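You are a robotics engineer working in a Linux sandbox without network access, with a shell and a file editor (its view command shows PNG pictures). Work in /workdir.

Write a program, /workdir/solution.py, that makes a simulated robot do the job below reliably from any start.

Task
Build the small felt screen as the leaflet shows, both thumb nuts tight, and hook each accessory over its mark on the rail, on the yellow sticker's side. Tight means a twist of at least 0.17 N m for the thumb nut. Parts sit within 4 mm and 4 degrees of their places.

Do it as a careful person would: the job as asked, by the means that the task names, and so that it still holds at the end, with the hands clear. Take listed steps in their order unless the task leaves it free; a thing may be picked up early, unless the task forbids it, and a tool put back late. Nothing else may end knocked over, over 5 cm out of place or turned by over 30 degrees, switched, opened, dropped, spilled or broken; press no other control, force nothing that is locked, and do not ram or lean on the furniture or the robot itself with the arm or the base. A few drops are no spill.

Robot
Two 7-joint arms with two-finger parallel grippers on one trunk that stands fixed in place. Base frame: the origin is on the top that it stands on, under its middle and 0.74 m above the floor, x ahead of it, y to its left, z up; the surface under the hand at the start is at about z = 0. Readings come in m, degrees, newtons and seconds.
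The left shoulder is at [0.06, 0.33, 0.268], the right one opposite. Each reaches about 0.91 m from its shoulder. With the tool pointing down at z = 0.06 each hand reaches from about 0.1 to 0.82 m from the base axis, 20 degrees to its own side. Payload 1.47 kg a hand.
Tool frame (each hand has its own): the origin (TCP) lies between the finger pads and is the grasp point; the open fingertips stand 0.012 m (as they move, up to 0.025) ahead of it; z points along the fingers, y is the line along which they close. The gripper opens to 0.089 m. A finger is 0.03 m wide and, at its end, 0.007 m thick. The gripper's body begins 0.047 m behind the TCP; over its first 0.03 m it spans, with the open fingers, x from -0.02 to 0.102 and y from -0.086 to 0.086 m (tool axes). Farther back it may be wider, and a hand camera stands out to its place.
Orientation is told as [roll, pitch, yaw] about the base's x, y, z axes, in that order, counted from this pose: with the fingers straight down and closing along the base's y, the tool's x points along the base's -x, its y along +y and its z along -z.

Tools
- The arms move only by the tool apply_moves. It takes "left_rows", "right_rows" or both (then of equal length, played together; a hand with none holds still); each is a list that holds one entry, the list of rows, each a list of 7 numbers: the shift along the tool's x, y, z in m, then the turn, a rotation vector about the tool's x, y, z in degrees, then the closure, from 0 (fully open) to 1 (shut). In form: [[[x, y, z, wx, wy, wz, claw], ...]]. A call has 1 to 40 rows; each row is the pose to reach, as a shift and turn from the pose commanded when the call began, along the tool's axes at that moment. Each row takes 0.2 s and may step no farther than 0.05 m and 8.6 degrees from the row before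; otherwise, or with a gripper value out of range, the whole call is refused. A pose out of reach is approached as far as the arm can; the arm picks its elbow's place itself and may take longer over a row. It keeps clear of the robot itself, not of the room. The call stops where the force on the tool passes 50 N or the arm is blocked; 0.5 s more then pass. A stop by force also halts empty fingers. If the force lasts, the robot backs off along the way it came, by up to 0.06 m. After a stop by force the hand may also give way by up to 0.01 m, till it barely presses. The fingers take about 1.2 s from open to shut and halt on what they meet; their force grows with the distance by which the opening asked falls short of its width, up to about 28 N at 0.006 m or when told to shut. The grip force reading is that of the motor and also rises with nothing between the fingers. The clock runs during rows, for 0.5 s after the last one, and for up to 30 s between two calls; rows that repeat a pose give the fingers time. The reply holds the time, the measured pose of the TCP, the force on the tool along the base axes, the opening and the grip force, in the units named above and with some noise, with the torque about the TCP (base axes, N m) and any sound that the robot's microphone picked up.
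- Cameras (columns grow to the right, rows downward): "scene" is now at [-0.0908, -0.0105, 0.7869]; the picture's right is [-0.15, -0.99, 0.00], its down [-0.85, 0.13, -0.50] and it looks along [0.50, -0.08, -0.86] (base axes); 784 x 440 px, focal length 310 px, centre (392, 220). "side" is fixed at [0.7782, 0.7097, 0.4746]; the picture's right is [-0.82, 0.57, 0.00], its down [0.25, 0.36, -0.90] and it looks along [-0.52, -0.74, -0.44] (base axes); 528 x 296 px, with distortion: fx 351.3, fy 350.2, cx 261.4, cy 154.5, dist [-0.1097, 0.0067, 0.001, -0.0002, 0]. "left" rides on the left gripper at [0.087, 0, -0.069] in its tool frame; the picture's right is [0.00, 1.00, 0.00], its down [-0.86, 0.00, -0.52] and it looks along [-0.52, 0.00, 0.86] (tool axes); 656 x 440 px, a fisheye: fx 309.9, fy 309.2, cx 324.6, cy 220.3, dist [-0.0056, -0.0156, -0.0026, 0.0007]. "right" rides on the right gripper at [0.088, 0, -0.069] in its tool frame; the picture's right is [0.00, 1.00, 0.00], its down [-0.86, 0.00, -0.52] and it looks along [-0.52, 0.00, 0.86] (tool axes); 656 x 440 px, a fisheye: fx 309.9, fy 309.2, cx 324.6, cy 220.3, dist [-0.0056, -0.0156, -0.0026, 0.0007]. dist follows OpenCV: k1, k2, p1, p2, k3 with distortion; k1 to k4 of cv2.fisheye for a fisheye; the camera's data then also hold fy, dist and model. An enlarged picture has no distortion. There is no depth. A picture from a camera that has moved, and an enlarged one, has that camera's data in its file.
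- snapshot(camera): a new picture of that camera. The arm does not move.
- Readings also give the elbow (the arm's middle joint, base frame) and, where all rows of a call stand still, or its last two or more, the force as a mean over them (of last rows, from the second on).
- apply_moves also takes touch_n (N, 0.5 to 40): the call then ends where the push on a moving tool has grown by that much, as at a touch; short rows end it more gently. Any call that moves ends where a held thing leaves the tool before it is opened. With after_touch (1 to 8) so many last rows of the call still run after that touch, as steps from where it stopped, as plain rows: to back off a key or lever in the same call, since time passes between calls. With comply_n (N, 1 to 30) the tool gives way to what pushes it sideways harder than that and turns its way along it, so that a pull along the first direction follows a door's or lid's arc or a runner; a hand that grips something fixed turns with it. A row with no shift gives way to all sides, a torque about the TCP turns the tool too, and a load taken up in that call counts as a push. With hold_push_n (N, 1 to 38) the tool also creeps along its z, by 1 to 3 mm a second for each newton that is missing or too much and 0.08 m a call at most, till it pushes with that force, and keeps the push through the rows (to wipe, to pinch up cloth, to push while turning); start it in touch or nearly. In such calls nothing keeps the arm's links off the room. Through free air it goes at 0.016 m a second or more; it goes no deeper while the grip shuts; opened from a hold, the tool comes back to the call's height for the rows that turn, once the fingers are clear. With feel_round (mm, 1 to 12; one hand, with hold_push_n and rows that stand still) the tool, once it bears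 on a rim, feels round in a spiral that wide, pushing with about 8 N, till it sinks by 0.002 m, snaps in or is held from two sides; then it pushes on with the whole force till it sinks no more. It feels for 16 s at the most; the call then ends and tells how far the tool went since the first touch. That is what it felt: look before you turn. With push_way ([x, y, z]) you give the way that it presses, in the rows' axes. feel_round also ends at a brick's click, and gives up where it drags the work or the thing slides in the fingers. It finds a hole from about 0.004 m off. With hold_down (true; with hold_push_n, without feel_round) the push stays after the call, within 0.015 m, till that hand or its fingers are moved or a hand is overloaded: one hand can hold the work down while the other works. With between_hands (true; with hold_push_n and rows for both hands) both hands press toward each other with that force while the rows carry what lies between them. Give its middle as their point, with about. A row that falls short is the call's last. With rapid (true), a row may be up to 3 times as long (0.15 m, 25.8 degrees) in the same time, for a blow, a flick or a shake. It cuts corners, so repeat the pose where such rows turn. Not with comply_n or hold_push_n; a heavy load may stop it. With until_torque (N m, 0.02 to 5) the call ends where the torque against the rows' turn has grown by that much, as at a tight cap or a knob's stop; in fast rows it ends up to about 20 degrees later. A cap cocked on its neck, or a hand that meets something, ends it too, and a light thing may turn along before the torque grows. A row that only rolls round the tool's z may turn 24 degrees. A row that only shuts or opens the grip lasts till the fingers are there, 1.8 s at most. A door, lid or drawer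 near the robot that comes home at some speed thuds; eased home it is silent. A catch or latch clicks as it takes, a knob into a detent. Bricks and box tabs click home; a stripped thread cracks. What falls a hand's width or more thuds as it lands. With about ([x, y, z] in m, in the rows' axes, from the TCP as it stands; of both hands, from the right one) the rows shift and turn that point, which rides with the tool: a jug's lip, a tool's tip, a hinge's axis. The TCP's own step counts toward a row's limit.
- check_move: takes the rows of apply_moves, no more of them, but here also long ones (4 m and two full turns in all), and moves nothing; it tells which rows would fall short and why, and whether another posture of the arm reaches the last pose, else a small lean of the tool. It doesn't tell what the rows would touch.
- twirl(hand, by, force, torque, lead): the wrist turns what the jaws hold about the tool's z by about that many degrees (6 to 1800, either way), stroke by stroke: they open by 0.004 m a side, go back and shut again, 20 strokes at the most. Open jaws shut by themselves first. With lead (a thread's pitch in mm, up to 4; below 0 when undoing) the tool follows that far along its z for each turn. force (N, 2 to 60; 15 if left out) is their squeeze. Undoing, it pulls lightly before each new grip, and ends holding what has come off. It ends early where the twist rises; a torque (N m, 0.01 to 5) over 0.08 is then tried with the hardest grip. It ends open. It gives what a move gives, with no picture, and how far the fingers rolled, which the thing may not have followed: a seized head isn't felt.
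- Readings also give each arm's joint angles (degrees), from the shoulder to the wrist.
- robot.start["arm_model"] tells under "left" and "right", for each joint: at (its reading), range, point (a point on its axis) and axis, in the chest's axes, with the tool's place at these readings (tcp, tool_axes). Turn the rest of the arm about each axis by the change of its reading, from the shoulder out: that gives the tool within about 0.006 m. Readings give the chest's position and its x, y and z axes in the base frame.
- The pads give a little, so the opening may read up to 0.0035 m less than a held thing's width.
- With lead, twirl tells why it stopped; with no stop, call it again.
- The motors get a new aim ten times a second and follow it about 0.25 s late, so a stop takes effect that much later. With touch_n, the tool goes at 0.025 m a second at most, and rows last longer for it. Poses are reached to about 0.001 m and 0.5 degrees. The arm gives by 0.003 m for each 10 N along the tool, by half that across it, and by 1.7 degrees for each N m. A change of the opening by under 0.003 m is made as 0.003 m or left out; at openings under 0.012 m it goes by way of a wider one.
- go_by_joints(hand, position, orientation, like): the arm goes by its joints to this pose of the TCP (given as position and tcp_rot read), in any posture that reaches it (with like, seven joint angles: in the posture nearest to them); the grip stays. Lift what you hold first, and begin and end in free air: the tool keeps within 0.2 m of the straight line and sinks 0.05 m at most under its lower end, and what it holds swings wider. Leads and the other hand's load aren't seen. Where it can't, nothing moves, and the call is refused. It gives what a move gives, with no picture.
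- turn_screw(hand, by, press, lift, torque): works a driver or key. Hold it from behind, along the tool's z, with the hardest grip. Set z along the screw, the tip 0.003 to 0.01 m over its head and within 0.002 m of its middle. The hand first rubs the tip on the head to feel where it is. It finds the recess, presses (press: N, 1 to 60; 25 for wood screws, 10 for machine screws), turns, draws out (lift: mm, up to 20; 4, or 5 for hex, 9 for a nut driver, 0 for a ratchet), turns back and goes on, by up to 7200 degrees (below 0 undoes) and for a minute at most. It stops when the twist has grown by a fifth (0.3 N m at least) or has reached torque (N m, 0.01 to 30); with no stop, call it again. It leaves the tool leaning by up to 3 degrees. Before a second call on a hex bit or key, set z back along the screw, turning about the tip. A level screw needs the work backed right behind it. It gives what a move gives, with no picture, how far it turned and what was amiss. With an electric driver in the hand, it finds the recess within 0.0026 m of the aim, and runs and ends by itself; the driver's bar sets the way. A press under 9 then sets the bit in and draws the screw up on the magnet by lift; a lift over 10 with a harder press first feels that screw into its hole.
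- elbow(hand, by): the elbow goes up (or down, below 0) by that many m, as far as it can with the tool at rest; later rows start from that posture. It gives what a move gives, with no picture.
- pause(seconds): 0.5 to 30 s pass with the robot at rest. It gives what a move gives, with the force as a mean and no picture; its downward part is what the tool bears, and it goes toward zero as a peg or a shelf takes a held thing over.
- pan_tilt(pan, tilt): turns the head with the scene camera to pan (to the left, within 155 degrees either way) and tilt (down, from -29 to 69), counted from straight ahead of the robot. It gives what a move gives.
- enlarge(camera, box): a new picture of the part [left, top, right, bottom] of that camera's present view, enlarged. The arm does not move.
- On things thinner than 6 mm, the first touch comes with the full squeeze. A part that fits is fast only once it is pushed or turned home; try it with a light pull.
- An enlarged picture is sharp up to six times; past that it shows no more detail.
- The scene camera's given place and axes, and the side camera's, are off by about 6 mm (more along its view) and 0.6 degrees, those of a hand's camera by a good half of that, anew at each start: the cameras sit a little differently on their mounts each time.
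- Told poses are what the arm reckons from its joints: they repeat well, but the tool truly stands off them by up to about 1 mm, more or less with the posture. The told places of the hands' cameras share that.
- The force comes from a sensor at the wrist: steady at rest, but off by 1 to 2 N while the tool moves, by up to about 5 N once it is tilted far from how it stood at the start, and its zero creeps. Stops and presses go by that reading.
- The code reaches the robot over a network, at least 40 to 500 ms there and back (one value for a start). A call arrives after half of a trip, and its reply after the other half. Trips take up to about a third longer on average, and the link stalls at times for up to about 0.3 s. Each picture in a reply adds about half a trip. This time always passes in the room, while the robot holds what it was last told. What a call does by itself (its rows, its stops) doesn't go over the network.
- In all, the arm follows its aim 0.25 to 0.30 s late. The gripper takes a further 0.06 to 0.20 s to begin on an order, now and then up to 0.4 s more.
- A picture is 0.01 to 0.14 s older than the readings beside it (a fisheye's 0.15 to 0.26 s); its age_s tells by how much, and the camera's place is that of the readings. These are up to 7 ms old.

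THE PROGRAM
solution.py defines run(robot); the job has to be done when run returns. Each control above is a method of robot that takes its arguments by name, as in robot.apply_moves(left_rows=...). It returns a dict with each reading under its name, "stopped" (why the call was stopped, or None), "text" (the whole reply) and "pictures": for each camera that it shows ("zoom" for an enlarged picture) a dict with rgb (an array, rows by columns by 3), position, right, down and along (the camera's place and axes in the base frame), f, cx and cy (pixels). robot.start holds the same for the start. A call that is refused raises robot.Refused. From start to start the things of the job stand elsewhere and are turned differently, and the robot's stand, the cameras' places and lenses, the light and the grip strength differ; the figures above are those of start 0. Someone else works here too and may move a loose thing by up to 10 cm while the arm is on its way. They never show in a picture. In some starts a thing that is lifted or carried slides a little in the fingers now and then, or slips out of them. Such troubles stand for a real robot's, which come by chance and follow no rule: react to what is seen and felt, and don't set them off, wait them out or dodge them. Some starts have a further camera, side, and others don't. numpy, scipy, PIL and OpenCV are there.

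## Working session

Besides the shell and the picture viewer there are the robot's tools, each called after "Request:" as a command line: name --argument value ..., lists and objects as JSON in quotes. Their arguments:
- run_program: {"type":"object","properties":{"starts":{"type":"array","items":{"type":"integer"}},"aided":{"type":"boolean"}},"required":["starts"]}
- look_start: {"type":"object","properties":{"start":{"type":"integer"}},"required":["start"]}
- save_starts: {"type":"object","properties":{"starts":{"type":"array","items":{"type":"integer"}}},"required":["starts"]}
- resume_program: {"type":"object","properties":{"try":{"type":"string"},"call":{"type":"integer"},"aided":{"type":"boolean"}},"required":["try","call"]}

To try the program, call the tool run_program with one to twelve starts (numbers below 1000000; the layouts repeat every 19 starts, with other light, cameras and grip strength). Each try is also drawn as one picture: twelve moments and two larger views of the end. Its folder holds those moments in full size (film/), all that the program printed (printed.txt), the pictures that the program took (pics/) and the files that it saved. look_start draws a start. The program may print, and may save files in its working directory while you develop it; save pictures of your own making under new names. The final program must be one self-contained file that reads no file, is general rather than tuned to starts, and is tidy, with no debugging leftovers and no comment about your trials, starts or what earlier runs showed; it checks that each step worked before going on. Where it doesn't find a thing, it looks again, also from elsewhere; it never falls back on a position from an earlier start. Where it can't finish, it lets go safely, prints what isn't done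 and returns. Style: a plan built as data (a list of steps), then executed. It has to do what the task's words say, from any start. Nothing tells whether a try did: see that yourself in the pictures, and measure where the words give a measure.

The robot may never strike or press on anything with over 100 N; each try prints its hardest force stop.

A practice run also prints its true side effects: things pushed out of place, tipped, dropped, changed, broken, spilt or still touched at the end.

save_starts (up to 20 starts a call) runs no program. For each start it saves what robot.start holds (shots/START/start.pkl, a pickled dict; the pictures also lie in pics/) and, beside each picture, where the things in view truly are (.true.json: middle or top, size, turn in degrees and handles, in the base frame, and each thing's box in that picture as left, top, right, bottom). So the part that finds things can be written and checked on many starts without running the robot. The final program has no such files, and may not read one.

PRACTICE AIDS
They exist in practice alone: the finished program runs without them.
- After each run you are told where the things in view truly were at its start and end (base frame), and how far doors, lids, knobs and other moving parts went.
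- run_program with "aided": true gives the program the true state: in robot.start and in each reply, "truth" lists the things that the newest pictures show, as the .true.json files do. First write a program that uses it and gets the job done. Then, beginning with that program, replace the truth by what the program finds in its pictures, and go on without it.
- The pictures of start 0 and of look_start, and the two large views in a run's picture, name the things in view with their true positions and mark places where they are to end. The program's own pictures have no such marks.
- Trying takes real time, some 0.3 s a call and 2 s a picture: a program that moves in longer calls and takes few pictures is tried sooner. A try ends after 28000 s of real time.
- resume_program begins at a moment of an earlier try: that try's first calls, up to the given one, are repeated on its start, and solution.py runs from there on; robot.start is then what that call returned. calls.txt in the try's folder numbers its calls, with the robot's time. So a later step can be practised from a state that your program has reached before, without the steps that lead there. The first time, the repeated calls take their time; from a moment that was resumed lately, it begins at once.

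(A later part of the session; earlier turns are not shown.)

```bash
cd /workdir && cat dev/src/60_hands.py
```

```text
# ---------------------------------------------------------------- picking up and putting down

HELD_FAST = (1, 0.4, 0.2, 0.3, 0.15, 0.3)
HELD_LOOSE = (2, 0.6, 3, 0.6, 3, 0.6)


@dataclass
class Choice:
    """Which arm takes which thing by which grip, with its hand at which pose, and where to:
    into the screen if fitting, else onto the table."""
    cost: float = np.inf
    thing: Thing = None
    arm: Arm = None
    grip: Grip = None
    hand: np.ndarray = None
    goal: np.ndarray = None
    fitting: bool = False


def cheapest(choices):
    return min(choices, key=lambda choice: choice.cost, default=Choice())


class Handler(Bench):
    """Chooses grips, takes things up and sets them down."""

    def __init__(self, robot):
        super().__init__(robot)
        self.failures = collections.defaultdict(list)
        self.last_try = Choice()

    def effort(self, arm, pose, opening, obstacles, rise=0.05):
        """How awkward it is for the arm to come down to this pose; infinite where it can't."""
        stops = []
        for height in np.linspace(0, rise, int(rise / 0.1) + 2):
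            postures = arm.chain.postures(raised(pose, height))
            if not len(postures):
                return np.inf
            stops.append(min(postures, key=lambda posture: lengths(posture - stops[-1])) if stops else postures[0])
        way = np.vstack([np.linspace(a, b, 4) for a, b in zip(stops, stops[1:])])
        gap = self.clearance(arm, way, obstacles, opening, loaded=False)
        if gap < 1 * MM or np.abs(np.diff(stops, axis=0)).max() > 60:
            return np.inf
        swivel, bend, roll = np.abs(way[:, 2]).max(), way[:, 3], np.abs(way[:, 6]).max()
        return (max(0, 14 - gap / MM) / 3 + swivel / 60 + max(0, bend.max() - 163) / 8 + max(0, 80 - bend.min()) / 25
                + max(0, roll - 145) / 30 + self.crowding(arm, [pose, raised(pose, rise)]))

    def choose(self, thing, pose, goals, fitting):
        """The easiest way to take the thing from the pose to one of the goals, which all lie alike."""
        if not goals:
            return Choice()
        obstacles = self.obstacles([thing])
        rise = self.free_height(carry(goals[0], thing.shape.skin), obstacles) + 20 * MM
        best, efforts = Choice(), {}

        def effort(arm, hand, opening, rise):
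            key = arm, (hand.round(4) + 0.0).tobytes(), opening
            if key not in efforts:
                efforts[key] = self.effort(arm, hand, opening, obstacles, rise)
            return efforts[key]

        for (cost, grip), arm in itertools.product(thing.usable_grips([pose, goals[0]], fitting), self.arms):
            cost += self.grudge(thing, arm, pose @ grip.pose)
            if fitting and "nut" in thing.name and not self.may_roll(arm, goals[0]):
                cost += 10
            if cost < best.cost:
                cost += effort(arm, pose @ grip.pose, grip.opening, self.hover_height(thing, pose, grip))
            for goal in goals:
                if cost < best.cost:
                    total = cost + effort(arm, goal @ grip.pose, grip.opening, rise)
                    best = cheapest([best, Choice(total, thing, arm, grip, pose @ grip.pose, goal, fitting)])
        return best

    def may_roll(self, arm, pose):
        """Whether the hand's camera can swing round over the pose without nearing the other arm's base."""
        return lengths((pose[:3, 3] - self.other(arm).chain.shoulder)[:2]) > 0.24

    @staticmethod
    def hover_height(thing, pose, grip):
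        """How far above its grip the hand is clear of the thing."""
        return carry(pose, thing.shape.corners())[:, 2].max() + 50 * MM - (pose @ grip.pose)[2, 3]

    def grudge(self, thing, arm, hand):
        """What speaks against a hand's pose: that the same or a similar one has failed."""
        return sum(0.8 + 3 * max(0, 1 - gap_between(hand, failed)[1] / 40)
                   for failed in self.failures[thing, arm])

    def close_views(self, arm, thing, yaw):
        aside = 0.3 * (len(thing.sights) > 1)
        return [self.look(arm, point, yaw, 0.2, 0.07, aside) for point in carry(thing.pose, thing.sights)]

    def update(self, thing, rating, pose):
        """Takes over a pose that the pictures confirm; else the thing counts as lost."""
        if rating < 0.35:
            raise self.lose(thing, "is not where it was")
        thing.pose = pose

    def take(self, choice):
        """Looks at the thing from near by, grips it and lifts it clear."""
        thing, arm, grip = choice.thing, choice.arm, choice.grip
        self.last_try = choice
        log("TAKE", thing.name, arm.side, choice.cost, show(grip.pose))  #D
        self.park(self.other(arm))
        arm.open_to(grip.opening)
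        pictures = self.close_views(arm, thing, heading(thing.pose @ grip.pose @ FINGERS_DOWN))
        self.update(thing, *self.best_match(pictures, thing.shape, thing.pose, 20 * MM, 12 * thing.shows_yaw(thing.pose)))
        self.travel(arm, raised(thing.pose @ grip.pose, self.hover_height(thing, thing.pose, grip)))
        picture = arm.photograph(self.covers, carry(thing.pose @ grip.pose, (0, 0, 0.015)), 50 * MM)
        pose = fit([picture], thing.shape, thing.pose, (1, 1, 0.4, 0.1, 0.1, 0.3), 2 * MM)
        dump("last look", picture, (thing.shape, pose))  #D
        log("last look", rate([picture], thing.shape, pose), show(inverse(thing.pose) @ pose), off_truth(thing, pose))  #D
        self.update(thing, rate([picture], thing.shape, pose), pose)
        self.regroup(thing, {}, frame())
        self.grasp(arm, thing, grip)
        self.withdraw(arm)

    @staticmethod
    def grasp(arm, thing, grip):
        """Goes the last bit to the thing and shuts the fingers on it."""
        thing.lost = True
        arm.reach(thing.pose @ grip.pose, 4 * MM, touch_n=6)
        arm.open_to(0)
        if not -4.5 * MM < arm.width - grip.width < 2 * MM:
            raise Setback(f"the grip on the {thing.name} failed")
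        thing.lost = False
        arm.load, arm.hold, arm.berths = thing, inverse(arm.pose) @ thing.pose, [thing.pose]
        arm.hold[1, 3] = inverse(grip.pose)[1, 3]
        DEBUG["lifted"] = arm.reply.get("t", 0)  #D

    @staticmethod
    def check_hold(arm, pictures):
        """Measures how the load sits in the fingers; it may have slid down or swung in them.

        A panel is squashed by the grip and seen edge on, so only its sideways place shows.
        """
        thing, held, pinch = arm.load, arm.pose @ arm.hold, arm.pose @ frame(z=0.015)
        shape, pose = thing.shape, held
        level_edges = shape.with_edges(np.abs(shape.tangents @ held[2, :3]) < 0.7)

        def sag(pose):
            return np.abs(carry(pose - held, thing.shape.corners())[:, 2]).max()

        def score(pose):
            rating = (2 * rate(pictures, shape, pose) + rate(pictures, level_edges, pose)) / 3
            return rating - min(8 * sag(pose), 0.08) - 0.15 * (gap_between(pose, held)[1] > 3)

        if "panel" in thing.name:
            shape = panel_shape("plain", min(arm.width / MM, 9))
            shape.members = thing.shape.members
        else:
            guesses = [raised(held, -drop * MM) for drop in range(0, 36 if "post" in thing.name else 16, 4)]
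            guesses += [pinch @ frame(pitch=swing) @ inverse(pinch) @ held for swing in (4, -4, 8, -8, 12, -12)]
            pose = max((fit(pictures, shape, guess, HELD_LOOSE, 2.5 * MM, pinch) for guess in guesses), key=score)
        loose = pose  #D
        if sag(pose) < 2 * MM and gap_between(pose, held)[1] < 3:
            pose = fit(pictures, shape, held, HELD_FAST, 2.5 * MM, pinch)
        else: log("NOTE slide", thing.name, arm.reply.get("t", 0) - DEBUG["lifted"], show(inverse(held) @ pose), off_truth(thing, pose))  #D
        log("hold", rate(pictures, shape, pose), show(inverse(held) @ pose), "sag", sag(loose) * 1e3, off_truth(thing, pose).lower() if "panel" in thing.name else off_truth(thing, pose))  #D
        for picture in pictures: dump("hold", picture, (shape, pose))  #D
        arm.hold = inverse(arm.pose) @ pose

    @staticmethod
    def free_height(points, obstacles):
        """How far the points have to rise to be clear of the obstacles."""
        heights = np.arange(30 * MM, 0.2, 10 * MM)
        return next((height for height in heights if obstacles.distance(points + (0, 0, height)) > 20 * MM), 0.2)

    def withdraw(self, arm):
        """Lifts the hand straight up till it is clear, or its load is."""
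        skin = carry(arm.hold, arm.load.shape.skin) if arm.load else gripper_shape(round(arm.width, 3)).skin
        arm.move(raised(arm.aim, self.free_height(carry(arm.pose, skin), self.obstacles())), 5 * MM)

    def release(self, arm):
        """Lets go of what is between the fingers and lifts the hand clear."""
        if arm.load:
            arm.load.pose, arm.load = arm.pose @ arm.hold, None
        if arm.closure == 1:
            arm.open_to(arm.width + 12 * MM)
        self.withdraw(arm)

    def free_spots(self, thing, rest, near, extra):
        """Poses for the thing on the table amid the other things, the roomiest and nearest first."""
        obstacles = self.obstacles([thing], extra)
        corners = [carry(other.pose, other.shape.corners())[:, :2] for other in self.standing([self.things["leaflet"]])]
        columns = np.array([(-0.04, 0), *(arm.chain.shoulder[:2] for arm in self.arms)])
        amid = Delaunay(np.vstack([*corners, columns]))
        centred, spots = shifted(rest, carry(rest, thing.shape.middle) * (-1, -1, 0)), []
        for x, y, yaw in itertools.product(np.arange(0.14, 0.6, 0.03), np.arange(-0.6, 0.6, 0.03), range(0, 360, 45)):
            pose = frame(x, y, 0, yaw) @ centred
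            if amid.find_simplex(carry(pose, thing.shape.corners())[:, :2]).min() >= 0:
                gap = obstacles.distance(carry(pose, thing.shape.skin[::3]))
                cramped = max(0, 0.26 - lengths(columns - (x, y)).min())
                if gap > 20 * MM:
                    spots.append((lengths((x, y) - near[:2]) + 8 * max(0, 0.07 - gap) + 8 * cramped, pose))
        return [pose for _, pose in sorted(spots, key=lambda spot: spot[0])]

    def set_down(self, arm, spot):
        """Stands the load on the table; it has to be looked at again before it is taken."""
        thing = arm.load
        arm.berths.append(spot)
        self.travel(arm, raised(spot @ inverse(arm.hold), 40 * MM))
        self.check_hold(arm, [arm.photograph(self.covers)])
        arm.move(raised(spot @ inverse(arm.hold), 12 * MM), 4 * MM, touch_n=4)
        if not arm.move(raised(arm.aim, -22 * MM), 1 * MM, rest=0, touch_n=3):
            raise Setback(f"the {thing.name} does not reach the table")
        log("set down", thing.name, show(inverse(spot) @ arm.pose @ arm.hold), arm.force)  #D
        self.release(arm)
        thing.pose, thing.lost = spot, True

    def meetings(self, giver, taker):
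        """Grips for the taker that are nearer to the load's top than the giver's, each with a pose
        of the load in the air at which both hands lean down toward it."""
        thing, held = giver.load, inverse(giver.hold)
        hand = Obstacles().add_thing(gripper_shape(round(giver.width, 3)), held)
        for rest in thing.rests:
            for _, grip in thing.usable_grips([rest]):
                up, across = -held[:3, 2] - grip.pose[:3, 2], held[:3, 2] - grip.pose[:3, 2]
                skin = carry(grip.pose, gripper_shape(grip.opening).skin)
                if not 0.5 < lengths(across) < 1.5 or hand.distance(skin) < 20 * MM:
                    continue
                up, across = up / lengths(up), across / lengths(across) * np.sign(taker.chain.shoulder[1])
                turned = frame()
                turned[:3, :3] = np.cross(across, up), across, up
                turned[:3, 3] = -carry(turned, (held + grip.pose)[:3, 3] / 2)
                for x, yaw in itertools.product((0.36, 0.28, 0.44), (0, 30, -30)):
                    yield grip, frame(x, 0, 0.36, yaw) @ turned

    def hand_over(self, giver):
        """Passes the load to the other hand if that gets it more nearly upright. Gives the arm that has it."""
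        taker, thing, obstacles = self.other(giver), giver.load, self.obstacles()
        for grip, pose in self.meetings(giver, taker):
            if (self.effort(giver, pose @ inverse(giver.hold), giver.width, obstacles) < 4
                    and self.effort(taker, pose @ grip.pose, grip.opening, obstacles) < 4):
                break
        else:
            return giver
        self.travel(giver, pose @ inverse(giver.hold))
        taker.open_to(grip.opening)
        self.travel(taker, pose @ grip.pose @ frame(z=-0.07))
        picture = taker.photograph(giver.hand_and_load)
        thing.pose = fit([picture], thing.shape, giver.pose @ giver.hold, (2, 3, 3, 1, 2, 1), 8 * MM,
                         pose @ frame(*thing.shape.middle))
        dump("meeting", picture, (thing.shape, thing.pose))  #D
        log("meeting", rate([picture], thing.shape, thing.pose), show(inverse(giver.pose @ giver.hold) @ thing.pose), off_truth(thing, thing.pose))  #D
        try:
            self.grasp(taker, thing, grip)
            taker.berths = []
        finally:
            leaver = giver if taker.load else taker
            leaver.load = None
            leaver.open_to(min(leaver.width + 13 * MM, FULL_OPENING))
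            leaver.move(leaver.aim @ frame(z=-0.07), 8 * MM)
            self.park(leaver)
        return taker
```

```bash
cd /workdir && cat dev/src/70_job.py dev/src/80_run.py
```

```text
# ---------------------------------------------------------------- setting the parts into the screen

POST_TOP, RAIL_TOP, STUD_TOP = 165 * MM, 179 * MM, 188 * MM
ACROSS = [(0, 0), (0, 1), (0, -1), (0, 2), (0, -2)]
AROUND = [(0, 0), *((1.8 * np.cos(angle), 1.8 * np.sin(angle)) for angle in np.arange(6) * np.pi / 3)]
NUT_OPENING = 37 * MM
TIGHT = 0.25


def on_screen(x, z):
    """A pose in the plane of the screen, from mm along the foot and above the table."""
    return frame(x * MM, 12.5 * MM, z * MM)


def spread(pose, axis):
    """The pose and two more to either side of it, for a fit that might else settle on the wrong edges."""
    return [pose @ frame(**{axis: shift * MM}) for shift in (0, 4, -4)]


class Fitter(Handler):
    """The ways in which parts go in. Each takes the arm that holds the part over its place, that
    place in the foot's axes and the kind of part that it goes onto. built maps the parts that
    are in to their places."""

    def __init__(self, robot):
        super().__init__(robot)
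        self.built = self.group_of(self.things["foot"])

    @property
    def foot(self):
        return self.things["foot"].pose

    def locate_foot(self, pictures, pivot):
        """Brings the screen's pose up to date, unless too little of the foot shows."""
        shape = self.things["foot"].shape
        pose = best_fit(pictures, shape, spread(level(self.foot), "y"), (2, 2, 0.6, 0.08, 0.08, 0.2), 3 * MM, pivot)
        pose = best_fit(pictures, shape, spread(pose, "x"), (2, 0.3, 0.3, 0.05, 0.05, 0.1), 3 * MM, pivot)
        log("screen", rate(pictures, shape, pose), show(inverse(self.foot @ pivot) @ pose @ pivot), "z", (pose @ pivot - pivot)[2, 3] * 1e3)  #D
        dump("screen", pictures[0], (shape, pose))  #D
        if rate(pictures, shape, pose) < 0.45:
            pose = max(pose, self.best_match(pictures, shape, level(self.foot), 25 * MM, 6)[1],
                       key=lambda pose: rate(pictures, shape, pose))
        screen = self.group_shape(self.built)
        if rate(pictures, shape, pose) > 0.3:
            self.set_group(self.built, pose)
        elif rate(pictures, screen, fit(pictures, screen, self.foot, ON_TABLE, 3 * MM)) < 0.3:
            self.things["foot"].lost = True
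            raise Mishap("the screen is not where it was")
        else: log("NOTE foot hidden", rate(pictures, screen, fit(pictures, screen, self.foot, ON_TABLE, 3 * MM)))  #D

    def leanings(self):
        """The foot's pose as it seems from above when the posts stand upright or lean in their sockets."""
        socket = on_screen(0, 20)
        return [self.foot @ socket @ frame(roll=lean) @ inverse(socket) for lean in (0, -1, 1)]

    def site(self, pictures, onto, mouths):
        """The foot's pose as told by the parts round the mouths (poses in its axes), which have a little play."""
        pivot = frame(*np.mean([mouth[:3, 3] for mouth in mouths], axis=0))
        self.locate_foot(pictures, pivot)
        if onto == "foot":
            return self.foot
        shape = self.group_shape({name: place for name, place in self.built.items() if onto in name and (
            onto == "rail" or any(abs(place[0, 3] - mouth[0, 3]) < 0.02 for mouth in mouths))})
        if onto == "post" and "rail" in self.built:
            shape = shape.above(RAIL_TOP)
        pose = best_fit(pictures, shape, self.leanings(), (1.3, 1.1, 0.3, 0.4, 0.25, 0.4), 2.5 * MM, pivot)
        log("site", rate(pictures, shape, pose), show(inverse(self.foot @ pivot) @ pose @ pivot))  #D
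        dump("site", pictures[0], (shape, pose))  #D
        return frame(*(pose @ pivot)[:3, 3], heading(pose)) @ inverse(pivot)

    def measure(self, arm, onto, mouths):
        """Looks at the load and at the mouths that it has to enter, and gives their site."""
        pictures = [arm.photograph(self.covers, (self.foot @ mouth)[:3, 3], 45 * MM) for mouth in mouths]
        pictures.append(arm.photograph(self.covers))
        self.check_hold(arm, pictures)
        return self.site(pictures, onto, mouths)

    def line_up(self, arm, place, onto, mouth, heights):
        """Comes down over the place by stages, measuring at each; gives what measure gives."""
        site = self.foot
        for height in heights:
            arm.steer(raised(site @ place, height) @ inverse(arm.hold), arm.hold[:3, 3], 4 * MM, touch_n=5)
            site = self.measure(arm, onto, [frame(*place[:2, 3], mouth)])
        return site

    def press_home(self, arm, goal, force=4, slack=2.5 * MM):
        """Lowers the load till it bears, and tells whether it then is as low as the goal."""
        def left_over():
            return (arm.pose @ arm.hold - goal)[2, 3]

        arm.move(raised(arm.aim, -left_over() - 4 * MM), 1 * MM, rest=0, touch_n=force)
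        log("home", show(inverse(goal) @ arm.pose @ arm.hold), arm.force, bool(arm.reply["stopped"]))  #D
        if slack < left_over() < slack + 9 * MM:
            self.check_hold(arm, [arm.photograph(self.covers)])
        return left_over() < slack

    def straighten(self, arm, goal, place):
        """Moves the seated load from the goal to its place on the foot, which sets leaning posts upright;
        along the foot, where the pictures tell less, only half the way. Gives its new goal."""
        goal = shifted(goal, self.foot[:3, :3] @ ((place - inverse(self.foot) @ goal)[:3, 3] * (0.5, 1, 0)))
        arm.move(shifted(arm.aim, (goal - arm.pose @ arm.hold)[:3, 3] * (1, 1, 0)), 1 * MM, touch_n=6)
        log("straighten", (inverse(self.foot) @ goal - place)[:2, 3] * 1e3, (inverse(self.foot) @ arm.pose @ arm.hold - place)[:2, 3] * 1e3, arm.force)  #D
        return goal

    def feel_in(self, arm, goal, slack=2.5 * MM):
        """Lowers the load into its opening, feeling round where it bears on the rim."""
        for width in (2, 3, 4, None):
            if self.press_home(arm, goal, 4 if width == 2 else 7, slack):
                return
            if width:
                arm.play(np.zeros((3, 6)), hold_push_n=8, feel_round=width)
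                log("felt", arm.reply.get("the %s tool went since the first touch" % arm.side))  #D
        raise Setback(f"the {arm.load.name} does not go in")

    def peck(self, arm, pose, point, offsets):
        """Lowers the load's point into an opening whose mouth it touches at the pose, trying
        one offset (mm, in the foot's axes) after the other. Gives the shift that let it in."""
        point = carry(arm.hold, point)
        for offset in offsets:
            shift = self.foot[:3, :2] @ offset * MM
            arm.steer(raised(shifted(pose, shift), 2.5 * MM) @ inverse(arm.hold), point, rest=3, touch_n=3)
            free, above = arm.force[2], arm.aim
            for step in range(1, 7):
                arm.move(raised(above, -1.1 * MM * step), rest=3)
                if arm.force[2] - free > 0.6:
                    break
            log("peck", offset, "at", (carry(arm.pose, point) - carry(pose @ inverse(arm.hold), point)) @ self.foot[:3, :3] * 1e3, arm.force[2] - free, arm.reply[arm.side + "_torque"])  #D
            if arm.force[2] - free <= 0.6:
                return shift
            arm.reach(above, 2 * MM)
        raise Setback(f"the {arm.load.name} does not go in")

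    def look_past(self, arm, place, mouth):
        """Holds a long part beside the posts, so that it doesn't hide them, and measures there."""
        ahead = np.sign((place @ inverse(arm.hold))[0, 0])
        for along, across in itertools.product((0.08, 0.03, -0.02), np.array([0.05, -0.05]) * np.sign(self.foot[0, 1])):
            hand = self.foot @ frame(ahead * along, across, STUD_TOP + 25 * MM) @ level(place) @ inverse(arm.hold)
            if any(gap > 8 * MM for _, gap, _ in self.routes(arm, hand)):
                self.travel(arm, hand)
                return self.measure(arm, "post", [on_screen(side * 150, mouth / MM) for side in (ahead, -ahead)])
        raise Setback(f"the {arm.side} hand's camera cannot see the posts")

    def level_on(self, arm, perch):
        """Presses a long part lightly onto the posts, which levels it and tells how high it hangs."""
        arm.reach(raised(perch, 38 * MM) @ inverse(arm.hold), 8 * MM)
        arm.move(raised(perch, 16 * MM) @ inverse(arm.hold), 3 * MM, touch_n=4)
        touched = arm.move(raised(perch, -10 * MM) @ inverse(arm.hold), 1 * MM, rest=0, touch_n=5)
        held = arm.pose @ arm.hold
        log("NOTE " * int(abs(held[2, 3] - perch[2, 3]) > 2 * MM) + "perch", show(inverse(perch) @ held), arm.force, bool(touched))  #D
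        if not touched:
            raise Setback(f"the {arm.load.name} does not bear on the posts")
        arm.hold = inverse(arm.pose) @ level(held, perch[2, 3])
        arm.rise(9 * MM, 3 * MM)

    def lower_by_ends(self, arm, place, mouth, perch, half, inset, offsets):
        """Brings a long part down between or onto the posts, slanted so that one end goes in
        before the other. Shifted by perch, it would bear on both. Gives its pose when it is home."""
        site = self.look_past(arm, place, mouth)
        entry = site @ level(place, mouth)
        self.level_on(arm, entry @ perch)
        near = np.sign(inverse(arm.hold)[0, 0])
        end = np.array([near * half, 0, 0])
        slant = frame(*end) @ frame(pitch=near * 1.8) @ frame(*-end)
        self.peck(arm, entry @ frame(-near * inset) @ slant, end, offsets)
        second = entry @ frame(0.6 * near * inset) @ slant
        shift = self.peck(arm, raised(second, entry[2, 3] - carry(second, -end)[2]), -end, offsets)
        arm.reach(raised(shifted(entry, shift / 2), -9 * MM) @ inverse(arm.hold), 1 * MM, touch_n=5)
        return site @ place

    def plant(self, arm, place, onto):
        """Sets a post into its socket."""
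        goal = self.line_up(arm, place, onto, 32 * MM, (50 * MM, 33 * MM)) @ place
        arm.steer(raised(goal, 24.5 * MM) @ inverse(arm.hold), arm.hold[:3, 3], touch_n=4)
        self.feel_in(arm, goal)

    def slide_in(self, arm, place, _):
        """Slides a panel down the posts' grooves. It may bear early, having sagged unseen in the fingers."""
        goal = self.lower_by_ends(arm, place, POST_TOP, frame(y=7 * MM), 0.142, 2 * MM, ACROSS)
        arm.move(raised(goal, 8 * MM) @ inverse(arm.hold), 3 * MM, touch_n=6)
        if not self.press_home(arm, goal, slack=14 * MM):
            raise Setback(f"the {arm.load.name} sticks")

    def lay_on(self, arm, place, _):
        """Lays the rail over the posts' studs."""
        goal = self.lower_by_ends(arm, place, STUD_TOP, frame(10 * MM), 0.15, 0, AROUND)
        if not self.press_home(arm, goal, slack=4 * MM):
            raise Setback("the rail sticks")
        self.straighten(arm, goal, place)

    def screw_on(self, arm, place, onto):
        """Sets a thumb nut on its stud, runs it down and tightens it."""
        goal = self.line_up(arm, place, onto, STUD_TOP, (40 * MM, 29 * MM)) @ place
        for offset in AROUND:
            over = shifted(raised(goal, 12 * MM), self.foot[:3, :2] @ offset * MM)
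            arm.steer(over @ inverse(arm.hold), arm.hold[:3, 3], touch_n=3)
            if self.press_home(arm, goal, slack=7.5 * MM):
                return self.tighten(arm, self.straighten(arm, goal, place))
            arm.rise(3 * MM, 2 * MM)
        raise Setback(f"the {arm.load.name} does not go onto the stud")

    def tighten(self, arm, goal):
        """Turns the nut till it is tight. One that binds too early, or never, is undone again."""
        nut, rolled = arm.load, 0.0
        nut.pose, arm.load = goal, None
        while rolled < 3000:
            stopped = arm.call("twirl", hand=arm.side, by=1800, torque=TIGHT, lead=1.0) or ""
            turn = arm.reply.get("fingers rolled", 0.0)
            rolled += turn
            arm.closure = 1 - NUT_OPENING / FULL_OPENING
            log("twirl", rolled, stopped, show(inverse(nut.pose) @ arm.pose @ FINGERS_DOWN), arm.width)  #D
            if "torque" in stopped and rolled > 1000:
                return
            if "torque" in stopped or turn < 60:
                break
            arm.move(frame(*goal[:2, 3], arm.pose[2, 3], heading(arm.pose @ FINGERS_DOWN)) @ FINGERS_DOWN, 1 * MM)
        while rolled > 0 and arm.width > NUT_OPENING - 9 * MM:
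            arm.call("twirl", hand=arm.side, by=-1800, lead=-1.0)
            rolled -= max(abs(arm.reply.get("fingers rolled", 0.0)), 200)
        arm.open_to(NUT_OPENING)
        nut.lost = True
        raise Setback(f"the {nut.name} does not run down the thread")

    def hook_on(self, arm, place, onto):
        """Hangs an accessory on the rail: its back goes against the rail, then its hook down over it."""
        clear = STUD_TOP + 12 * MM - place[2, 3]
        site = self.line_up(arm, place @ frame(y=-8 * MM), onto, RAIL_TOP, (clear, 40 * MM))
        goal = site @ place
        arm.reach(raised(goal @ frame(y=-4 * MM), 24.5 * MM) @ inverse(arm.hold), 3 * MM, touch_n=4)
        for push in (1.3 * MM, 2.6 * MM, 0):
            arm.move(raised(goal @ frame(y=push), 19 * MM) @ inverse(arm.hold), 1 * MM, rest=2)
            log("against", arm.force)  #D
            if self.press_home(arm, goal, slack=4 * MM):
                self.straighten(arm, goal, place)
                return
            arm.rise(5 * MM, 2 * MM)
        raise Setback(f"the {arm.load.name} does not go over the rail")


# ---------------------------------------------------------------- the job

@dataclass
class Step:
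    """A kind of part, the way it goes in, its place on the foot, and the kind of part it goes onto."""
    part: str
    method: object
    place: np.ndarray
    onto: str

    def __str__(self):
        return f"{self.part} at {self.place[0, 3] / MM:+.0f} mm along the foot"


PLAN = [
    Step("post", Fitter.plant, on_screen(-150, 10), "foot"),
    Step("post", Fitter.plant, on_screen(150, 10), "foot"),
    Step("grey panel", Fitter.slide_in, on_screen(0, 32), "post"),
    Step("blue panel", Fitter.slide_in, on_screen(0, 98), "post"),
    Step("rail", Fitter.lay_on, on_screen(0, 165), "post"),
    Step("nut", Fitter.screw_on, on_screen(-150, 179), "post"),
    Step("nut", Fitter.screw_on, on_screen(150, 179), "post"),
    Step("card pocket", Fitter.hook_on, on_screen(-32, 114), "rail"),
    Step("pen cup", Fitter.hook_on, on_screen(-96, 89), "rail"),
    Step("headset hook", Fitter.hook_on, on_screen(96, 109), "rail"),
    Step("clip dish", Fitter.hook_on, on_screen(32, 129), "rail"),
]
ATTEMPTS = 7


class Builder(Fitter):
    """Carries out steps, and sets things right after a setback."""

    def parts_for(self, step):
        return [thing for thing in self.things.values()
                if thing.name.endswith(step.part) and thing.name not in self.built]

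    def goals(self, step, thing):
        return [self.foot @ step.place @ frame(yaw=turn) for turn in thing.turns]

    def finished_screen(self):
        return [(thing.shape, self.foot @ step.place) for step in PLAN for thing in self.parts_for(step)[:1]]

    def find_again(self, group):
        """Looks for a lost group and, if it has come apart, for each of its members."""
        members = [self.things[name] for name in group]
        if self.locate(group, members[0].rests if len(members) == 1 else [frame()]) or group is self.built:
            return
        for thing in members if len(members) > 1 else []:
            self.regroup(thing, {}, frame())
            self.locate(self.group_of(thing), thing.rests)
        for thing in members:
            thing.lost &= bool(thing.grips)

    def find_lost(self):
        for group in list(self.groups):
            if self.things[leader(group)].lost:
                self.find_again(group)
        if self.things["foot"].lost:
            raise Mishap("the screen is not to be seen")

    def put_aside(self, arm):
        """Sets the load on a free spot of the table, as nearly upright as the grip allows."""
        obstacles = self.obstacles()
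        for rest in arm.load.rests:
            if tilt(rest @ inverse(arm.hold)) > 110:
                for spot in self.free_spots(arm.load, rest, arm.pose[:3, 3], self.finished_screen())[:400]:
                    if self.effort(arm, spot @ inverse(arm.hold), arm.width + 13 * MM, obstacles) < 3:
                        return self.set_down(arm, spot)
        raise Setback(f"there is no room to put the {arm.load.name} down")

    def is_handy(self, step, thing, spot, grips):
        """Whether it is easy to fit the thing from the spot or, if it lies there, to take it by one of the grips."""
        if tilt(spot) < 1:
            return self.choose(thing, spot, self.goals(step, thing), True).cost < 4
        obstacles = self.obstacles([thing])
        return any(self.effort(arm, spot @ grip.pose, grip.opening, obstacles) < 2 for grip in grips for arm in self.arms)

    def detour(self, step, thing):
        """The easiest way to move the thing to a handy spot, and as nearly upright as one move allows."""
        middle = (thing.pose + self.foot @ step.place)[:3, 3] / 2
        worst = 1 if tilt(thing.pose) < 10 else max(tilt(thing.pose) + 20, 95)
        for rest in thing.rests:
            if tilt(rest) < worst and thing.usable_grips([thing.pose, rest]):
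                onward = [grip for better in thing.rests if tilt(better) < tilt(rest) - 30
                          for _, grip in thing.usable_grips([rest, better])[:4]]
                spots = (spot for spot in self.free_spots(thing, rest, middle, self.finished_screen())[:180:3]
                         if self.is_handy(step, thing, spot, onward))
                choice = self.choose(thing, thing.pose, list(itertools.islice(spots, 12)), False)
                if choice.arm:
                    return choice
        return Choice()

    def easiest(self, step, things):
        """The easiest next move for one of the things: to its place, or first to a better spot."""
        direct = cheapest(self.choose(thing, thing.pose, self.goals(step, thing), True) for thing in things)
        detour = cheapest(self.detour(step, thing) for thing in things if direct.cost > 6)
        return cheapest([direct, replace(detour, cost=detour.cost + 4)])

    def clearings(self, step, things):
        """Ways to move a later step's part off one of the things, each with the cost of what follows."""
        for later in PLAN:
            for other in self.parts_for(later):
                if later.part != step.part and not other.lost and any(
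                        lengths((other.pose - thing.pose)[:2, 3]) < 0.16 for thing in things):
                    pose, other.pose = other.pose, None
                    rest = self.easiest(step, things).cost
                    other.pose = pose
                    move = self.detour(later, other) if rest < np.inf else Choice()
                    yield replace(move, cost=move.cost + rest + 1)

    def is_in_the_way(self, step, thing):
        """Whether one of two like parts lies where the other would have to go."""
        skin = carry(self.foot @ step.place, thing.shape.skin)
        return Obstacles().add_thing(thing.shape, thing.pose).distance(np.vstack([skin, skin + (0, 0, 0.03)])) < 10 * MM

    def fetch(self, step):
        """Takes the step's part, and gives the arm that holds it. A part that can't be fitted with
        any grip that reaches it is first freed, set down elsewhere or turned upright."""
        for _ in range(6):
            self.find_lost()
            things = [thing for thing in self.parts_for(step) if not thing.lost]
            if not things:
                raise Mishap(f"the {step.part} is not to be seen")
            things = [thing for thing in things if self.is_in_the_way(step, thing)] or things
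            choice = self.easiest(step, things)
            if choice.cost > 11:
                choice = cheapest([choice, *self.clearings(step, things)])
            if choice.arm:
                self.take(choice)
                if choice.fitting:
                    return choice.arm
                self.set_down(choice.arm, choice.goal)
            else:
                lift = cheapest(self.choose(thing, thing.pose, [raised(thing.pose, 0.1)], False)
                                for thing in things if tilt(thing.pose) > 45)
                if not lift.arm:
                    break
                self.take(lift)
                self.put_aside(self.hand_over(lift.arm))
        raise Setback(f"the {step.part} is out of reach")

    def occupant(self, step):
        """The part that has been set at the step's place, if any."""
        return next((self.things[name] for name, place in self.built.items() if place is step.place), None)

    def confirm(self, step, turn):
        """Checks by picture that the part sits at its place, in doubt also from another side.
        Only what hangs on the rail is free to sit a little off."""
        arm, thing, pictures = self.last_try.arm, self.occupant(step), []
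        thing.pose, yaw = self.foot @ step.place, heading(arm.pose @ FINGERS_DOWN) + turn
        self.park(self.other(arm))
        sight, hangs = frame(*thing.sights.mean(0)), step.onto == "rail"
        for side in (0, 90):
            pictures += self.close_views(arm, thing, yaw + side) + [arm.photograph(self.covers)]
            site = self.site(pictures, "rail" if hangs else "foot", [step.place @ sight])
            places = spread(site @ step.place, "x") if hangs else [foot @ step.place for foot in self.leanings()]
            pose = best_fit(pictures, thing.shape, places, (2, 2, 0.5, 3, 0.3, 1), 4 * MM, sight)
            offset = lengths(carry(pose - places[0], sight[:3, 3]))
            log("CONFIRM", thing.name, likeness(pictures, thing.shape, pose), offset * 1e3, show(inverse(places[0] @ sight) @ pose @ sight))  #D
            for picture in pictures[:-1]: dump("confirm", picture, (thing.shape, pose))  #D
            if likeness(pictures, thing.shape, pose) > 0.35 and not (hangs and offset > 3 * MM):
                return
        raise self.lose(thing, "does not sit at its place")

    def install(self, step, tries):
        """Sets the step's part at its place and lets go. One that is still held from a failed
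        try gets a second try, and is then put down for a fresh grip."""
        arm = next((arm for arm in self.arms if arm.load), None)
        if arm and (tries % 2 == 0 or self.things["foot"].lost or not self.last_try.fitting):
            self.put_aside(arm)
            arm = None
        arm = arm or self.fetch(step)
        thing, obstacles = arm.load, self.obstacles()
        rise = self.free_height(carry(self.foot @ step.place, thing.shape.skin), obstacles)
        goal = min(self.goals(step, thing), key=lambda goal: self.effort(
            arm, goal @ inverse(arm.hold), arm.width + 13 * MM, obstacles, rise + 20 * MM))
        arm.berths.append(goal)
        self.travel(arm, raised(goal @ inverse(arm.hold), rise))
        step.method(self, arm, inverse(self.foot) @ goal, step.onto)
        self.regroup(thing, self.built, step.place)
        self.release(arm)

    def back_off(self):
        """Lifts a hand that is low clear, with its load if it has one."""
        for arm in self.arms:
            if arm.pose[2, 3] < 0.3 or (arm.closure == 1 and not arm.load):
                (self.withdraw if arm.load else self.release)(arm)

    def perform(self, step):
        """Tries a step till it works, and tells whether it did."""
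        for tries in range(ATTEMPTS):
            try:
                if tries:
                    self.back_off()
                if self.occupant(step):
                    self.find_lost()
                    self.confirm(step, 135 * tries)
                else:
                    self.install(step, tries)
                    self.confirm(step, 0)
                return True
            except Setback as setback:
                print(f"{step}: {setback}")
                log("SETBACK", str(step), str(setback))  #D
                if not isinstance(setback, Mishap):
                    self.failures[self.last_try.thing, self.last_try.arm].append(self.last_try.hand)
        return False

    def finish(self):
        """Frees both hands and takes them out of the way."""
        for arm in self.arms:
            for action in (self.free_hand, self.park):
                try:
                    action(arm)
                except Setback as setback:
                    print(setback)

    def free_hand(self, arm):
        if arm.load:
            self.withdraw(arm)
            self.put_aside(arm)
        elif arm.pose[2, 3] < 0.3:
            self.release(arm)


def run(robot):
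    builder, to_do = Builder(robot), list(PLAN)
    try:
        builder.survey()
        while to_do and builder.perform(to_do[0]):
            to_do.pop(0)
    except Setback as setback:
        print(setback)
    builder.finish()
    for step in to_do:
        print(f"not done: {step}")
```

```bash
cd /workdir && cat dev/src/45_things.py; cat dev/k8.py
```

```text
# ---------------------------------------------------------------- the things of the job

@dataclass(eq=False)
class Grip:
    """One way to hold a thing: the tool's pose in the thing's axes."""
    pose: np.ndarray
    width: float
    cost: float
    for_fitting: bool
    play: float = 13 * MM

    @property
    def opening(self):
        return round(min(self.width + self.play, FULL_OPENING), 3)

    def eased(self):
        """The grip itself and then, unless it is for fitting, with less and less of the pads on the thing."""
        easings = [(0, 0)] if self.for_fitting else itertools.product((0, 3, 6, 9), (0, -4, 4, -9, 9))
        for back, aside in sorted(easings, key=lambda easing: np.abs(easing).sum()):
            yield replace(self, pose=self.pose @ frame(aside * MM, 0, -back * MM), cost=self.cost + (back + abs(aside)) / 7)


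def fitting_grips(floor, width, yaws, leans):
    """Grips from above with the fingertips down to a height (mm), leaning about the closing line."""
    for yaw, lean in itertools.product(yaws, {*leans, *np.negative(leans)}):
        share = np.sin(np.radians(lean)) * MM
        tips = frame(yaw=yaw) @ frame(-14 * share, 0, floor * MM + 16 * abs(share), pitch=lean)
        yield Grip(tips @ FINGERS_DOWN @ frame(z=-fingertip_reach(width * MM)), width * MM, 0.0, True)


def grips_all_round(point, width, yaws=(0, 180), roll=0, depth=11):
    """Grips on a point from all round the closing line, which is the thing's y turned by yaw and
    roll, with the fingertips past the point by depth; all in mm."""
    for yaw, lean in itertools.product(yaws, range(0, 360, 15)):
        pinch = frame(*np.array(point) * MM, roll=roll) @ frame(yaw=yaw, pitch=lean) @ FINGERS_DOWN
        yield Grip(pinch @ frame(z=depth * MM - fingertip_reach(width * MM)), width * MM, 2 - depth / 7, False)


class Thing:
    """turns are the yaws at which it looks the same, sights the points (mm) that fix its pose, and
    tumbles the pitches and rolls at which it can lie on the table other than upright.

    pose is where it is or, while it is lost, where it most likely is.
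    """

    def __init__(self, shape, turns=(0,), sights=(), tumbles=(), grips=()):
        self.shape, self.turns = shape, turns
        self.sights = np.array(sights) * MM
        rests = sorted([frame(), *(frame(pitch=pitch, roll=roll) for pitch, roll in tumbles)], key=tilt)
        self.rests = [raised(rest, -carry(rest, shape.corners())[:, 2].min()) for rest in rests[1:]]
        self.rests.insert(0, frame())
        self.grips = list(itertools.chain(*grips))
        self.name, self.pose, self.lost = None, None, False

    def offset(self, pose, other, points=None):
        """How far the points, or else the corners, at one pose lie from those at the other."""
        points = self.shape.corners() if points is None else points
        return min(lengths(carry(pose @ frame(yaw=turn), points) - carry(other, points)).max() for turn in self.turns)

    def lies_flat(self, pose):
        """Whether the pose is turned about as it is when the thing rests on the table."""
        return any((pose @ frame(yaw=turn))[2, :3] @ rest[2, :3] > 0.96 for turn in self.turns for rest in self.rests)

    def shows_yaw(self, pose):
        return len(self.turns) < 3 or abs(pose[2, 2]) < 0.9

    def usable_grips(self, poses, fitting=False):
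        """The grips to which a hand can come down at all these poses, each with its cost; the cheapest first.
        At the first pose the closing line may slant, and the fingers then have to open wider."""
        own, usable = Obstacles().add_thing(self.shape, frame()), []

        def is_free(grip):
            shut, opened = (carry(grip.pose, gripper_shape(width).skin) for width in (grip.width, grip.opening))
            return all(carry(pose, shut)[:, 2].min() > 1.2 * MM for pose in poses) and all(
                own.distance(opened + pose[2, :3] * height) > 1 * MM for pose in poses for height in (0, 0.01, 0.02, 0.04))

        for grip in self.grips:
            hands = np.array(poses) @ grip.pose
            leans, slants = [180 - tilt(hand) for hand in hands], np.abs(hands[:, 2, 1])
            if grip.for_fitting >= fitting and max(leans) < 62 and slants[0] < 0.72 and all(slants[1:] < 0.35):
                grip = replace(grip, play=grip.play + 50 * MM * slants[0], cost=grip.cost + 4 * slants[0])
                usable += [(eased.cost + np.mean(leans) / 14, eased)
                           for eased in itertools.islice(filter(is_free, grip.eased()), 1)]
        return sorted(usable, key=lambda entry: entry[0])


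def accessory(colour, width, height, depth, rim):
    shape = accessory_shape(colour, width, height, depth, rim)
    profile = ConvexHull(shape.corners()[:, 1:])
    rolls = [np.degrees(np.arctan2(-y, -z)) for (y, z, _), ends in zip(profile.equations, profile.simplices)
             if z > -0.99 and lengths(np.subtract(*profile.points[ends])) > 18 * MM]
    body, thickness = -12 - depth / 2, rim or 5.5
    grips = [fitting_grips(max(height - 24, rim + 2.5), 27, (0, 180), (0, 14, 28)),
             grips_all_round((0, 0, height - 8), 27),
             grips_all_round((0, -12, height - 12), width - 2, (90, 270)),
             grips_all_round((0, body, thickness / 2), width - 1, (90, 270)),
             grips_all_round((0, body, max(rim / 2, 10)), depth + 3.4),
             grips_all_round((0, body - 2, thickness / 2), thickness, roll=90)]
    return Thing(shape, sights=[(0, -10, height - 10)], grips=grips,
                 tumbles=[(90, 0), (-90, 0), *((0, roll) for roll in rolls)])


def long_part(shape, sight, rolls, floor):
    """A part that lies along x. Two hands can hold it at once, a little to either side of its middle."""
    _, width, height = np.ptp(shape.corners(), axis=0) / MM
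    grips = [fitting_grips(floor, width, (0, 180), (0, 14))]
    for x in (-40, 40):
        grips += [grips_all_round((x, 0, min(floor + 11, height - 5)), width), grips_all_round((x, 0, height / 2), height, roll=90)]
    return Thing(shape, (0, 180), [(-135, 0, sight), (135, 0, sight)], [(0, roll) for roll in rolls], grips)


def post():
    grips = []
    for width, yaws in ((20, (0, 180)), (26, (90, 270))):
        grips.append(fitting_grips(124, width, yaws, (0, 14, 28)))
        grips += [grips_all_round((0, 0, height), width, yaws) for height in (138, 85, 30)]
    return Thing(post_shape(), (0, 180), [(0, 0, 150)], [(0, 90), (90, 0)], grips)


def nut():
    turns = range(0, 360, 30)
    return Thing(nut_shape(), turns, [(0, 0, 15)], [(0, 68), (0, 90), (0, 180)],
                 [fitting_grips(6, 25, turns, (0,)), *(grips_all_round((0, 0, 16), 25, turns, 0, d) for d in (11, 3))])


def make_things():
    things = {
        "leaflet": Thing(leaflet_shape()),
        "foot": Thing(foot_shape(), sights=[(-150, 12.5, 25), (150, 12.5, 25)]),
        "post holder": Thing(post_holder_shape(), (0, 180)),
        "panel holder": Thing(panel_holder_shape(), (0, 180)),
        "first post": post(),
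        "second post": post(),
        "grey panel": long_part(panel_shape("grey"), 55, [90], 38),
        "blue panel": long_part(panel_shape("blue"), 55, [90], 38),
        "rail": long_part(rail_shape(), 14, [90, 180], 2),
        "first nut": nut(),
        "second nut": nut(),
        "pen cup": accessory("red", 46, 93, 41, 75),
        "card pocket": accessory("yellow", 50, 68, 31, 40),
        "clip dish": accessory("green", 48, 53, 47, 20),
        "headset hook": accessory("purple", 26, 73, 48, 0),
    }
    for name, thing in things.items():
        thing.name = name
    return things


# What is looked for as one group at the start, with each member's place in it.
GROUPS = [
    {"leaflet": frame()},
    {"foot": frame()},
    {"blue panel": frame(0, 0.024, 0.012), "grey panel": frame(0, -0.024, 0.012), "panel holder": frame()},
    {"post holder": frame(), "first post": frame(0, -0.035, 0.012), "second post": frame(0, 0.035, 0.012)},
    *({name: frame()} for name in ("rail", "pen cup", "card pocket", "clip dish", "headset hook",
                                   "first nut", "second nut")),
]


def leader(group):
    return next(iter(group))


from k7 import *
ck,pose=o[74]
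r=Fake(ck['start']); b=r.b=Dry(r)
for k,p in ck['things'].items(): b.things[k].pose=p
b.groups=ck['groups']; b.built=b.group_of(b.things['foot'])
for a in b.arms: a.rise(SAFE_HEIGHT-a.pose[2,3],20*MM)
th=b.things['first post']; b.regroup(th,{},frame()); th.pose=pose
print(lib.show(pose),pose[2,:3],carry(pose,(0,0,.155)))
ob=b.obstacles([th])
for rest in th.rests:
  print('rest',lib.show(rest))
  for c,g in th.usable_grips([pose,rest])[:14]:
    h=pose@g.pose
    print('  %.1f'%c,lib.show(g.pose),g.opening,'lean %.0f'%(180-tilt(h)),[round(b.effort(a,h,g.opening,ob,b.hover_height(th,pose,g)),1) for a in b.arms],'%.1f'%(1e3*ob.distance(carry(h,gripper_shape(g.opening).skin))),[len(a.chain.postures(h)) for a in b.arms])
print('-----')
step=PLAN[1]
d=b.choose(th,th.pose,b.goals(step,th),True); print('direct',d.cost)
for rest in th.rests:
    onward=[grip for better in th.rests if tilt(better)<tilt(rest)-30 for _,grip in th.usable_grips([rest,better])[:4]]
    fs=b.free_spots(th,rest,(th.pose+b.foot@step.place)[:3,3]/2,b.finished_screen())
    spots=list(itertools.islice((s for s in fs[:180:3] if b.is_handy(step,th,s,onward)),12))
    print(len(onward),len(fs),len(spots),b.choose(th,th.pose,spots,False).cost)
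print(b.detour(step,th).cost)
```

```bash
cd /workdir && for s in 134 136 137; do echo == $s; grep -nE "INJECT|DROP|SETBACK|TRUE|INSPECT|FOUND|CHECKPOINT|TAKE" runs/047_start$s/log.txt | tail -n 16 | cut -c1-190; ls runs/047_start$s | grep -E "ck_" | tr '\n' ' '; done; cat dev/k7.py; grep -n "def edges_from" -A25 dev/src/20_shapes.py
```

```text
== 134
576:TAKE grey panel right 0.11 (0.0 0.0 63.0 | 180.00 0.00 180.00)
606: TRUE grey felt panel [391, -459, 247, 89, 0] call 429
645: TRUE grey felt panel [341, -378, 65, 90, 0] call 459
655:CHECKPOINT step2 call 464
656:TAKE blue panel right 0.0074 (0.0 0.0 63.0 | 180.00 0.00 180.00)
681:NOTE DROP blue panel lean 0 (392.3 -297.0 213.0 | -0.08 -0.17 -90.60)
685:SETBACK blue panel at +0 mm along the foot the blue panel slipped out of the fingers
691: TRUE blue felt panel [392, -296, 33, -90, 0] call 491
702:INSPECT3 blue panel 1.15 (391.8 -295.3 0.7 | 0.04 -0.07 -90.22) true-est 0.7 0.2 -0.7 tilt 0/0.1
714:INSPECT2 blue panel 0.99 (391.7 -295.1 1.2 | 0.05 -0.11 -90.26) true-est 1.0 0.3 -1.2 tilt 0/0.1
720:SETBACK blue panel at +0 mm along the foot the blue panel is out of reach
721:SETBACK blue panel at +0 mm along the foot the blue panel is out of reach
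722:SETBACK blue panel at +0 mm along the foot the blue panel is out of reach
723:SETBACK blue panel at +0 mm along the foot the blue panel is out of reach
724:SETBACK blue panel at +0 mm along the foot the blue panel is out of reach
725:SETBACK blue panel at +0 mm along the foot the blue panel is out of reach
ck_step0.pkl ck_step1.pkl ck_step2.pkl ck_survey.pkl == 136
404: TRUE grooved post [281, -183, 131, 86, 0] call 278
419: TRUE grooved post [281, -183, 99, 86, 0] call 288
425:CHECKPOINT step1 call 289
431:TAKE grey panel left 0.54 (0.0 0.0 63.0 | 180.00 0.00 -0.00)
463: TRUE grey felt panel [335, -118, 247, -94, 0] call 332
471:NOTE DROP grey panel lean 0 (300.7 -33.2 203.8 | -0.11 0.23 -94.61)
475:SETBACK grey panel at +0 mm along the foot the grey panel slipped out of the fingers
490: TRUE grey felt panel [223, -27, 13, -95, 74] call 350
502:INSPECT3 grey panel 0.94 (255.8 -29.7 4.9 | 89.99 -0.04 -94.87) OFF true-est 0.1 8.1 -0.1 tilt 74/90.0
514:INSPECT2 grey panel 0.89 (256.3 -28.8 5.1 | 89.98 -0.06 -94.96) OFF true-est 1.1 7.9 0.3 tilt 74/90.0
515:SETBACK grey panel at +0 mm along the foot the grey panel is out of reach
517:SETBACK grey panel at +0 mm along the foot the grey panel is out of reach
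519:SETBACK grey panel at +0 mm along the foot the grey panel is out of reach
520:SETBACK grey panel at +0 mm along the foot the grey panel is out of reach
521:SETBACK grey panel at +0 mm along the foot the grey panel is out of reach
522:SETBACK grey panel at +0 mm along the foot the grey panel is out of reach
ck_step0.pkl ck_step1.pkl ck_survey.pkl == 137
521: TRUE grey felt panel [202, 44, 246, 119, 0] call 383
562: TRUE grey felt panel [197, -50, 65, 119, 0] call 417
574:CHECKPOINT step2 call 426
575:TAKE blue panel right 0.0075 (0.0 0.0 63.0 | 180.00 0.00 -0.00)
604:NOTE DROP blue panel lean 0 (201.1 45.9 213.1 | 0.20 -0.00 119.00)
608:SETBACK blue panel at +0 mm along the foot the blue panel slipped out of the fingers
623: TRUE blue felt panel [187, 30, 42, 123, 19] call 465
624: TRUE card pocket [131, 201, 34, -174, 0] call 465
637:INSPECT3 blue panel 0.14 (172.6 28.6 0.2 | 0.00 -0.01 122.44) OFF true-est -6.6 -12.9 8.8 tilt 19/0.0
648:INSPECT2 blue panel 0.72 (177.8 24.4 73.8 | 161.12 0.32 123.25) true-est -0.2 -0.1 0.6 tilt 19/161.1
649:SETBACK blue panel at +0 mm along the foot the blue panel is out of reach
651:SETBACK blue panel at +0 mm along the foot the blue panel is out of reach
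653:SETBACK blue panel at +0 mm along the foot the blue panel is out of reach
654:SETBACK blue panel at +0 mm along the foot the blue panel is out of reach
655:SETBACK blue panel at +0 mm along the foot the blue panel is out of reach
656:SETBACK blue panel at +0 mm along the foot the blue panel is out of reach
ck_step0.pkl ck_step1.pkl ck_step2.pkl ck_survey.pkl from mock import *
import warnings; warnings.simplefilter('ignore')
o=pickle.load(open('/workdir/dev/k4.pkl','rb'))
def job(s):
    ck,pose=o[s]; LOG.clear(); t=time.process_time()
    r=Fake(ck['start']); b=r.b=Dry(r)
    for k,p in ck['things'].items(): b.things[k].pose=p
    b.groups=ck['groups']; b.built=b.group_of(b.things['foot'])
    for a in b.arms: a.rise(SAFE_HEIGHT-a.pose[2,3],20*MM)
    th=b.things['first post']; b.regroup(th,{},frame()); th.pose=pose
    ok=[b.perform(step) for step in PLAN[len(b.built)-1:2]]
    return '%d %s %.0fs\n'%(s,ok,time.process_time()-t)+'\n'.join('    '+l[:130] for l in LOG if l.startswith(('TAKE','SETBACK','set down')))
if __name__=='__main__':
    from multiprocessing import Pool
    for x in Pool(2).imap(job,list(o)): print(x,flush=True)
123:    def edges_from(self, eye):
124-        """Points, tangents and labels of the edges that show from the eye."""
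125-        points, tangents, labels = [self.points], [self.tangents], [self.labels]
126-        for x, y, low, high, radius in self.drums:
127-            distance = np.hypot(eye[0] - x, eye[1] - y)
128-            for side in (-1, 1) if distance > 3 * radius else ():
129-                angle = np.arctan2(eye[1] - y, eye[0] - x) + side * np.arccos(radius / distance)
130-                heights = np.linspace(low, high, 10)[1:-1]
131-                points.append([(x + radius * np.cos(angle), y + radius * np.sin(angle), z) for z in heights])
132-                tangents.append([(0, 0, 1)] * len(heights))
133-                labels.append([labels[-1][-1] + 1] * len(heights))
134-        points, tangents, labels = np.vstack(points), np.vstack(tangents), np.concatenate(labels)
135-        shown = ~self.hides(points, eye)
136-        return points[shown], tangents[shown], labels[shown]
137-
138-
139-def span(middle, size):
140-    return middle - size / 2, middle + size / 2
141-
142-
143-def foot_shape():
144-    shape = Shape("dark")
145-    shape.box(span(0, 350), span(0, 105), (2, 10), "top bottom", 0.25)
146-    for x in (-150, 150):
147-        for side in (-1, 1):
148-            shape.box(span(x + side * 15.25, 4), span(12.5, 28.5), (10, 32), "")
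```

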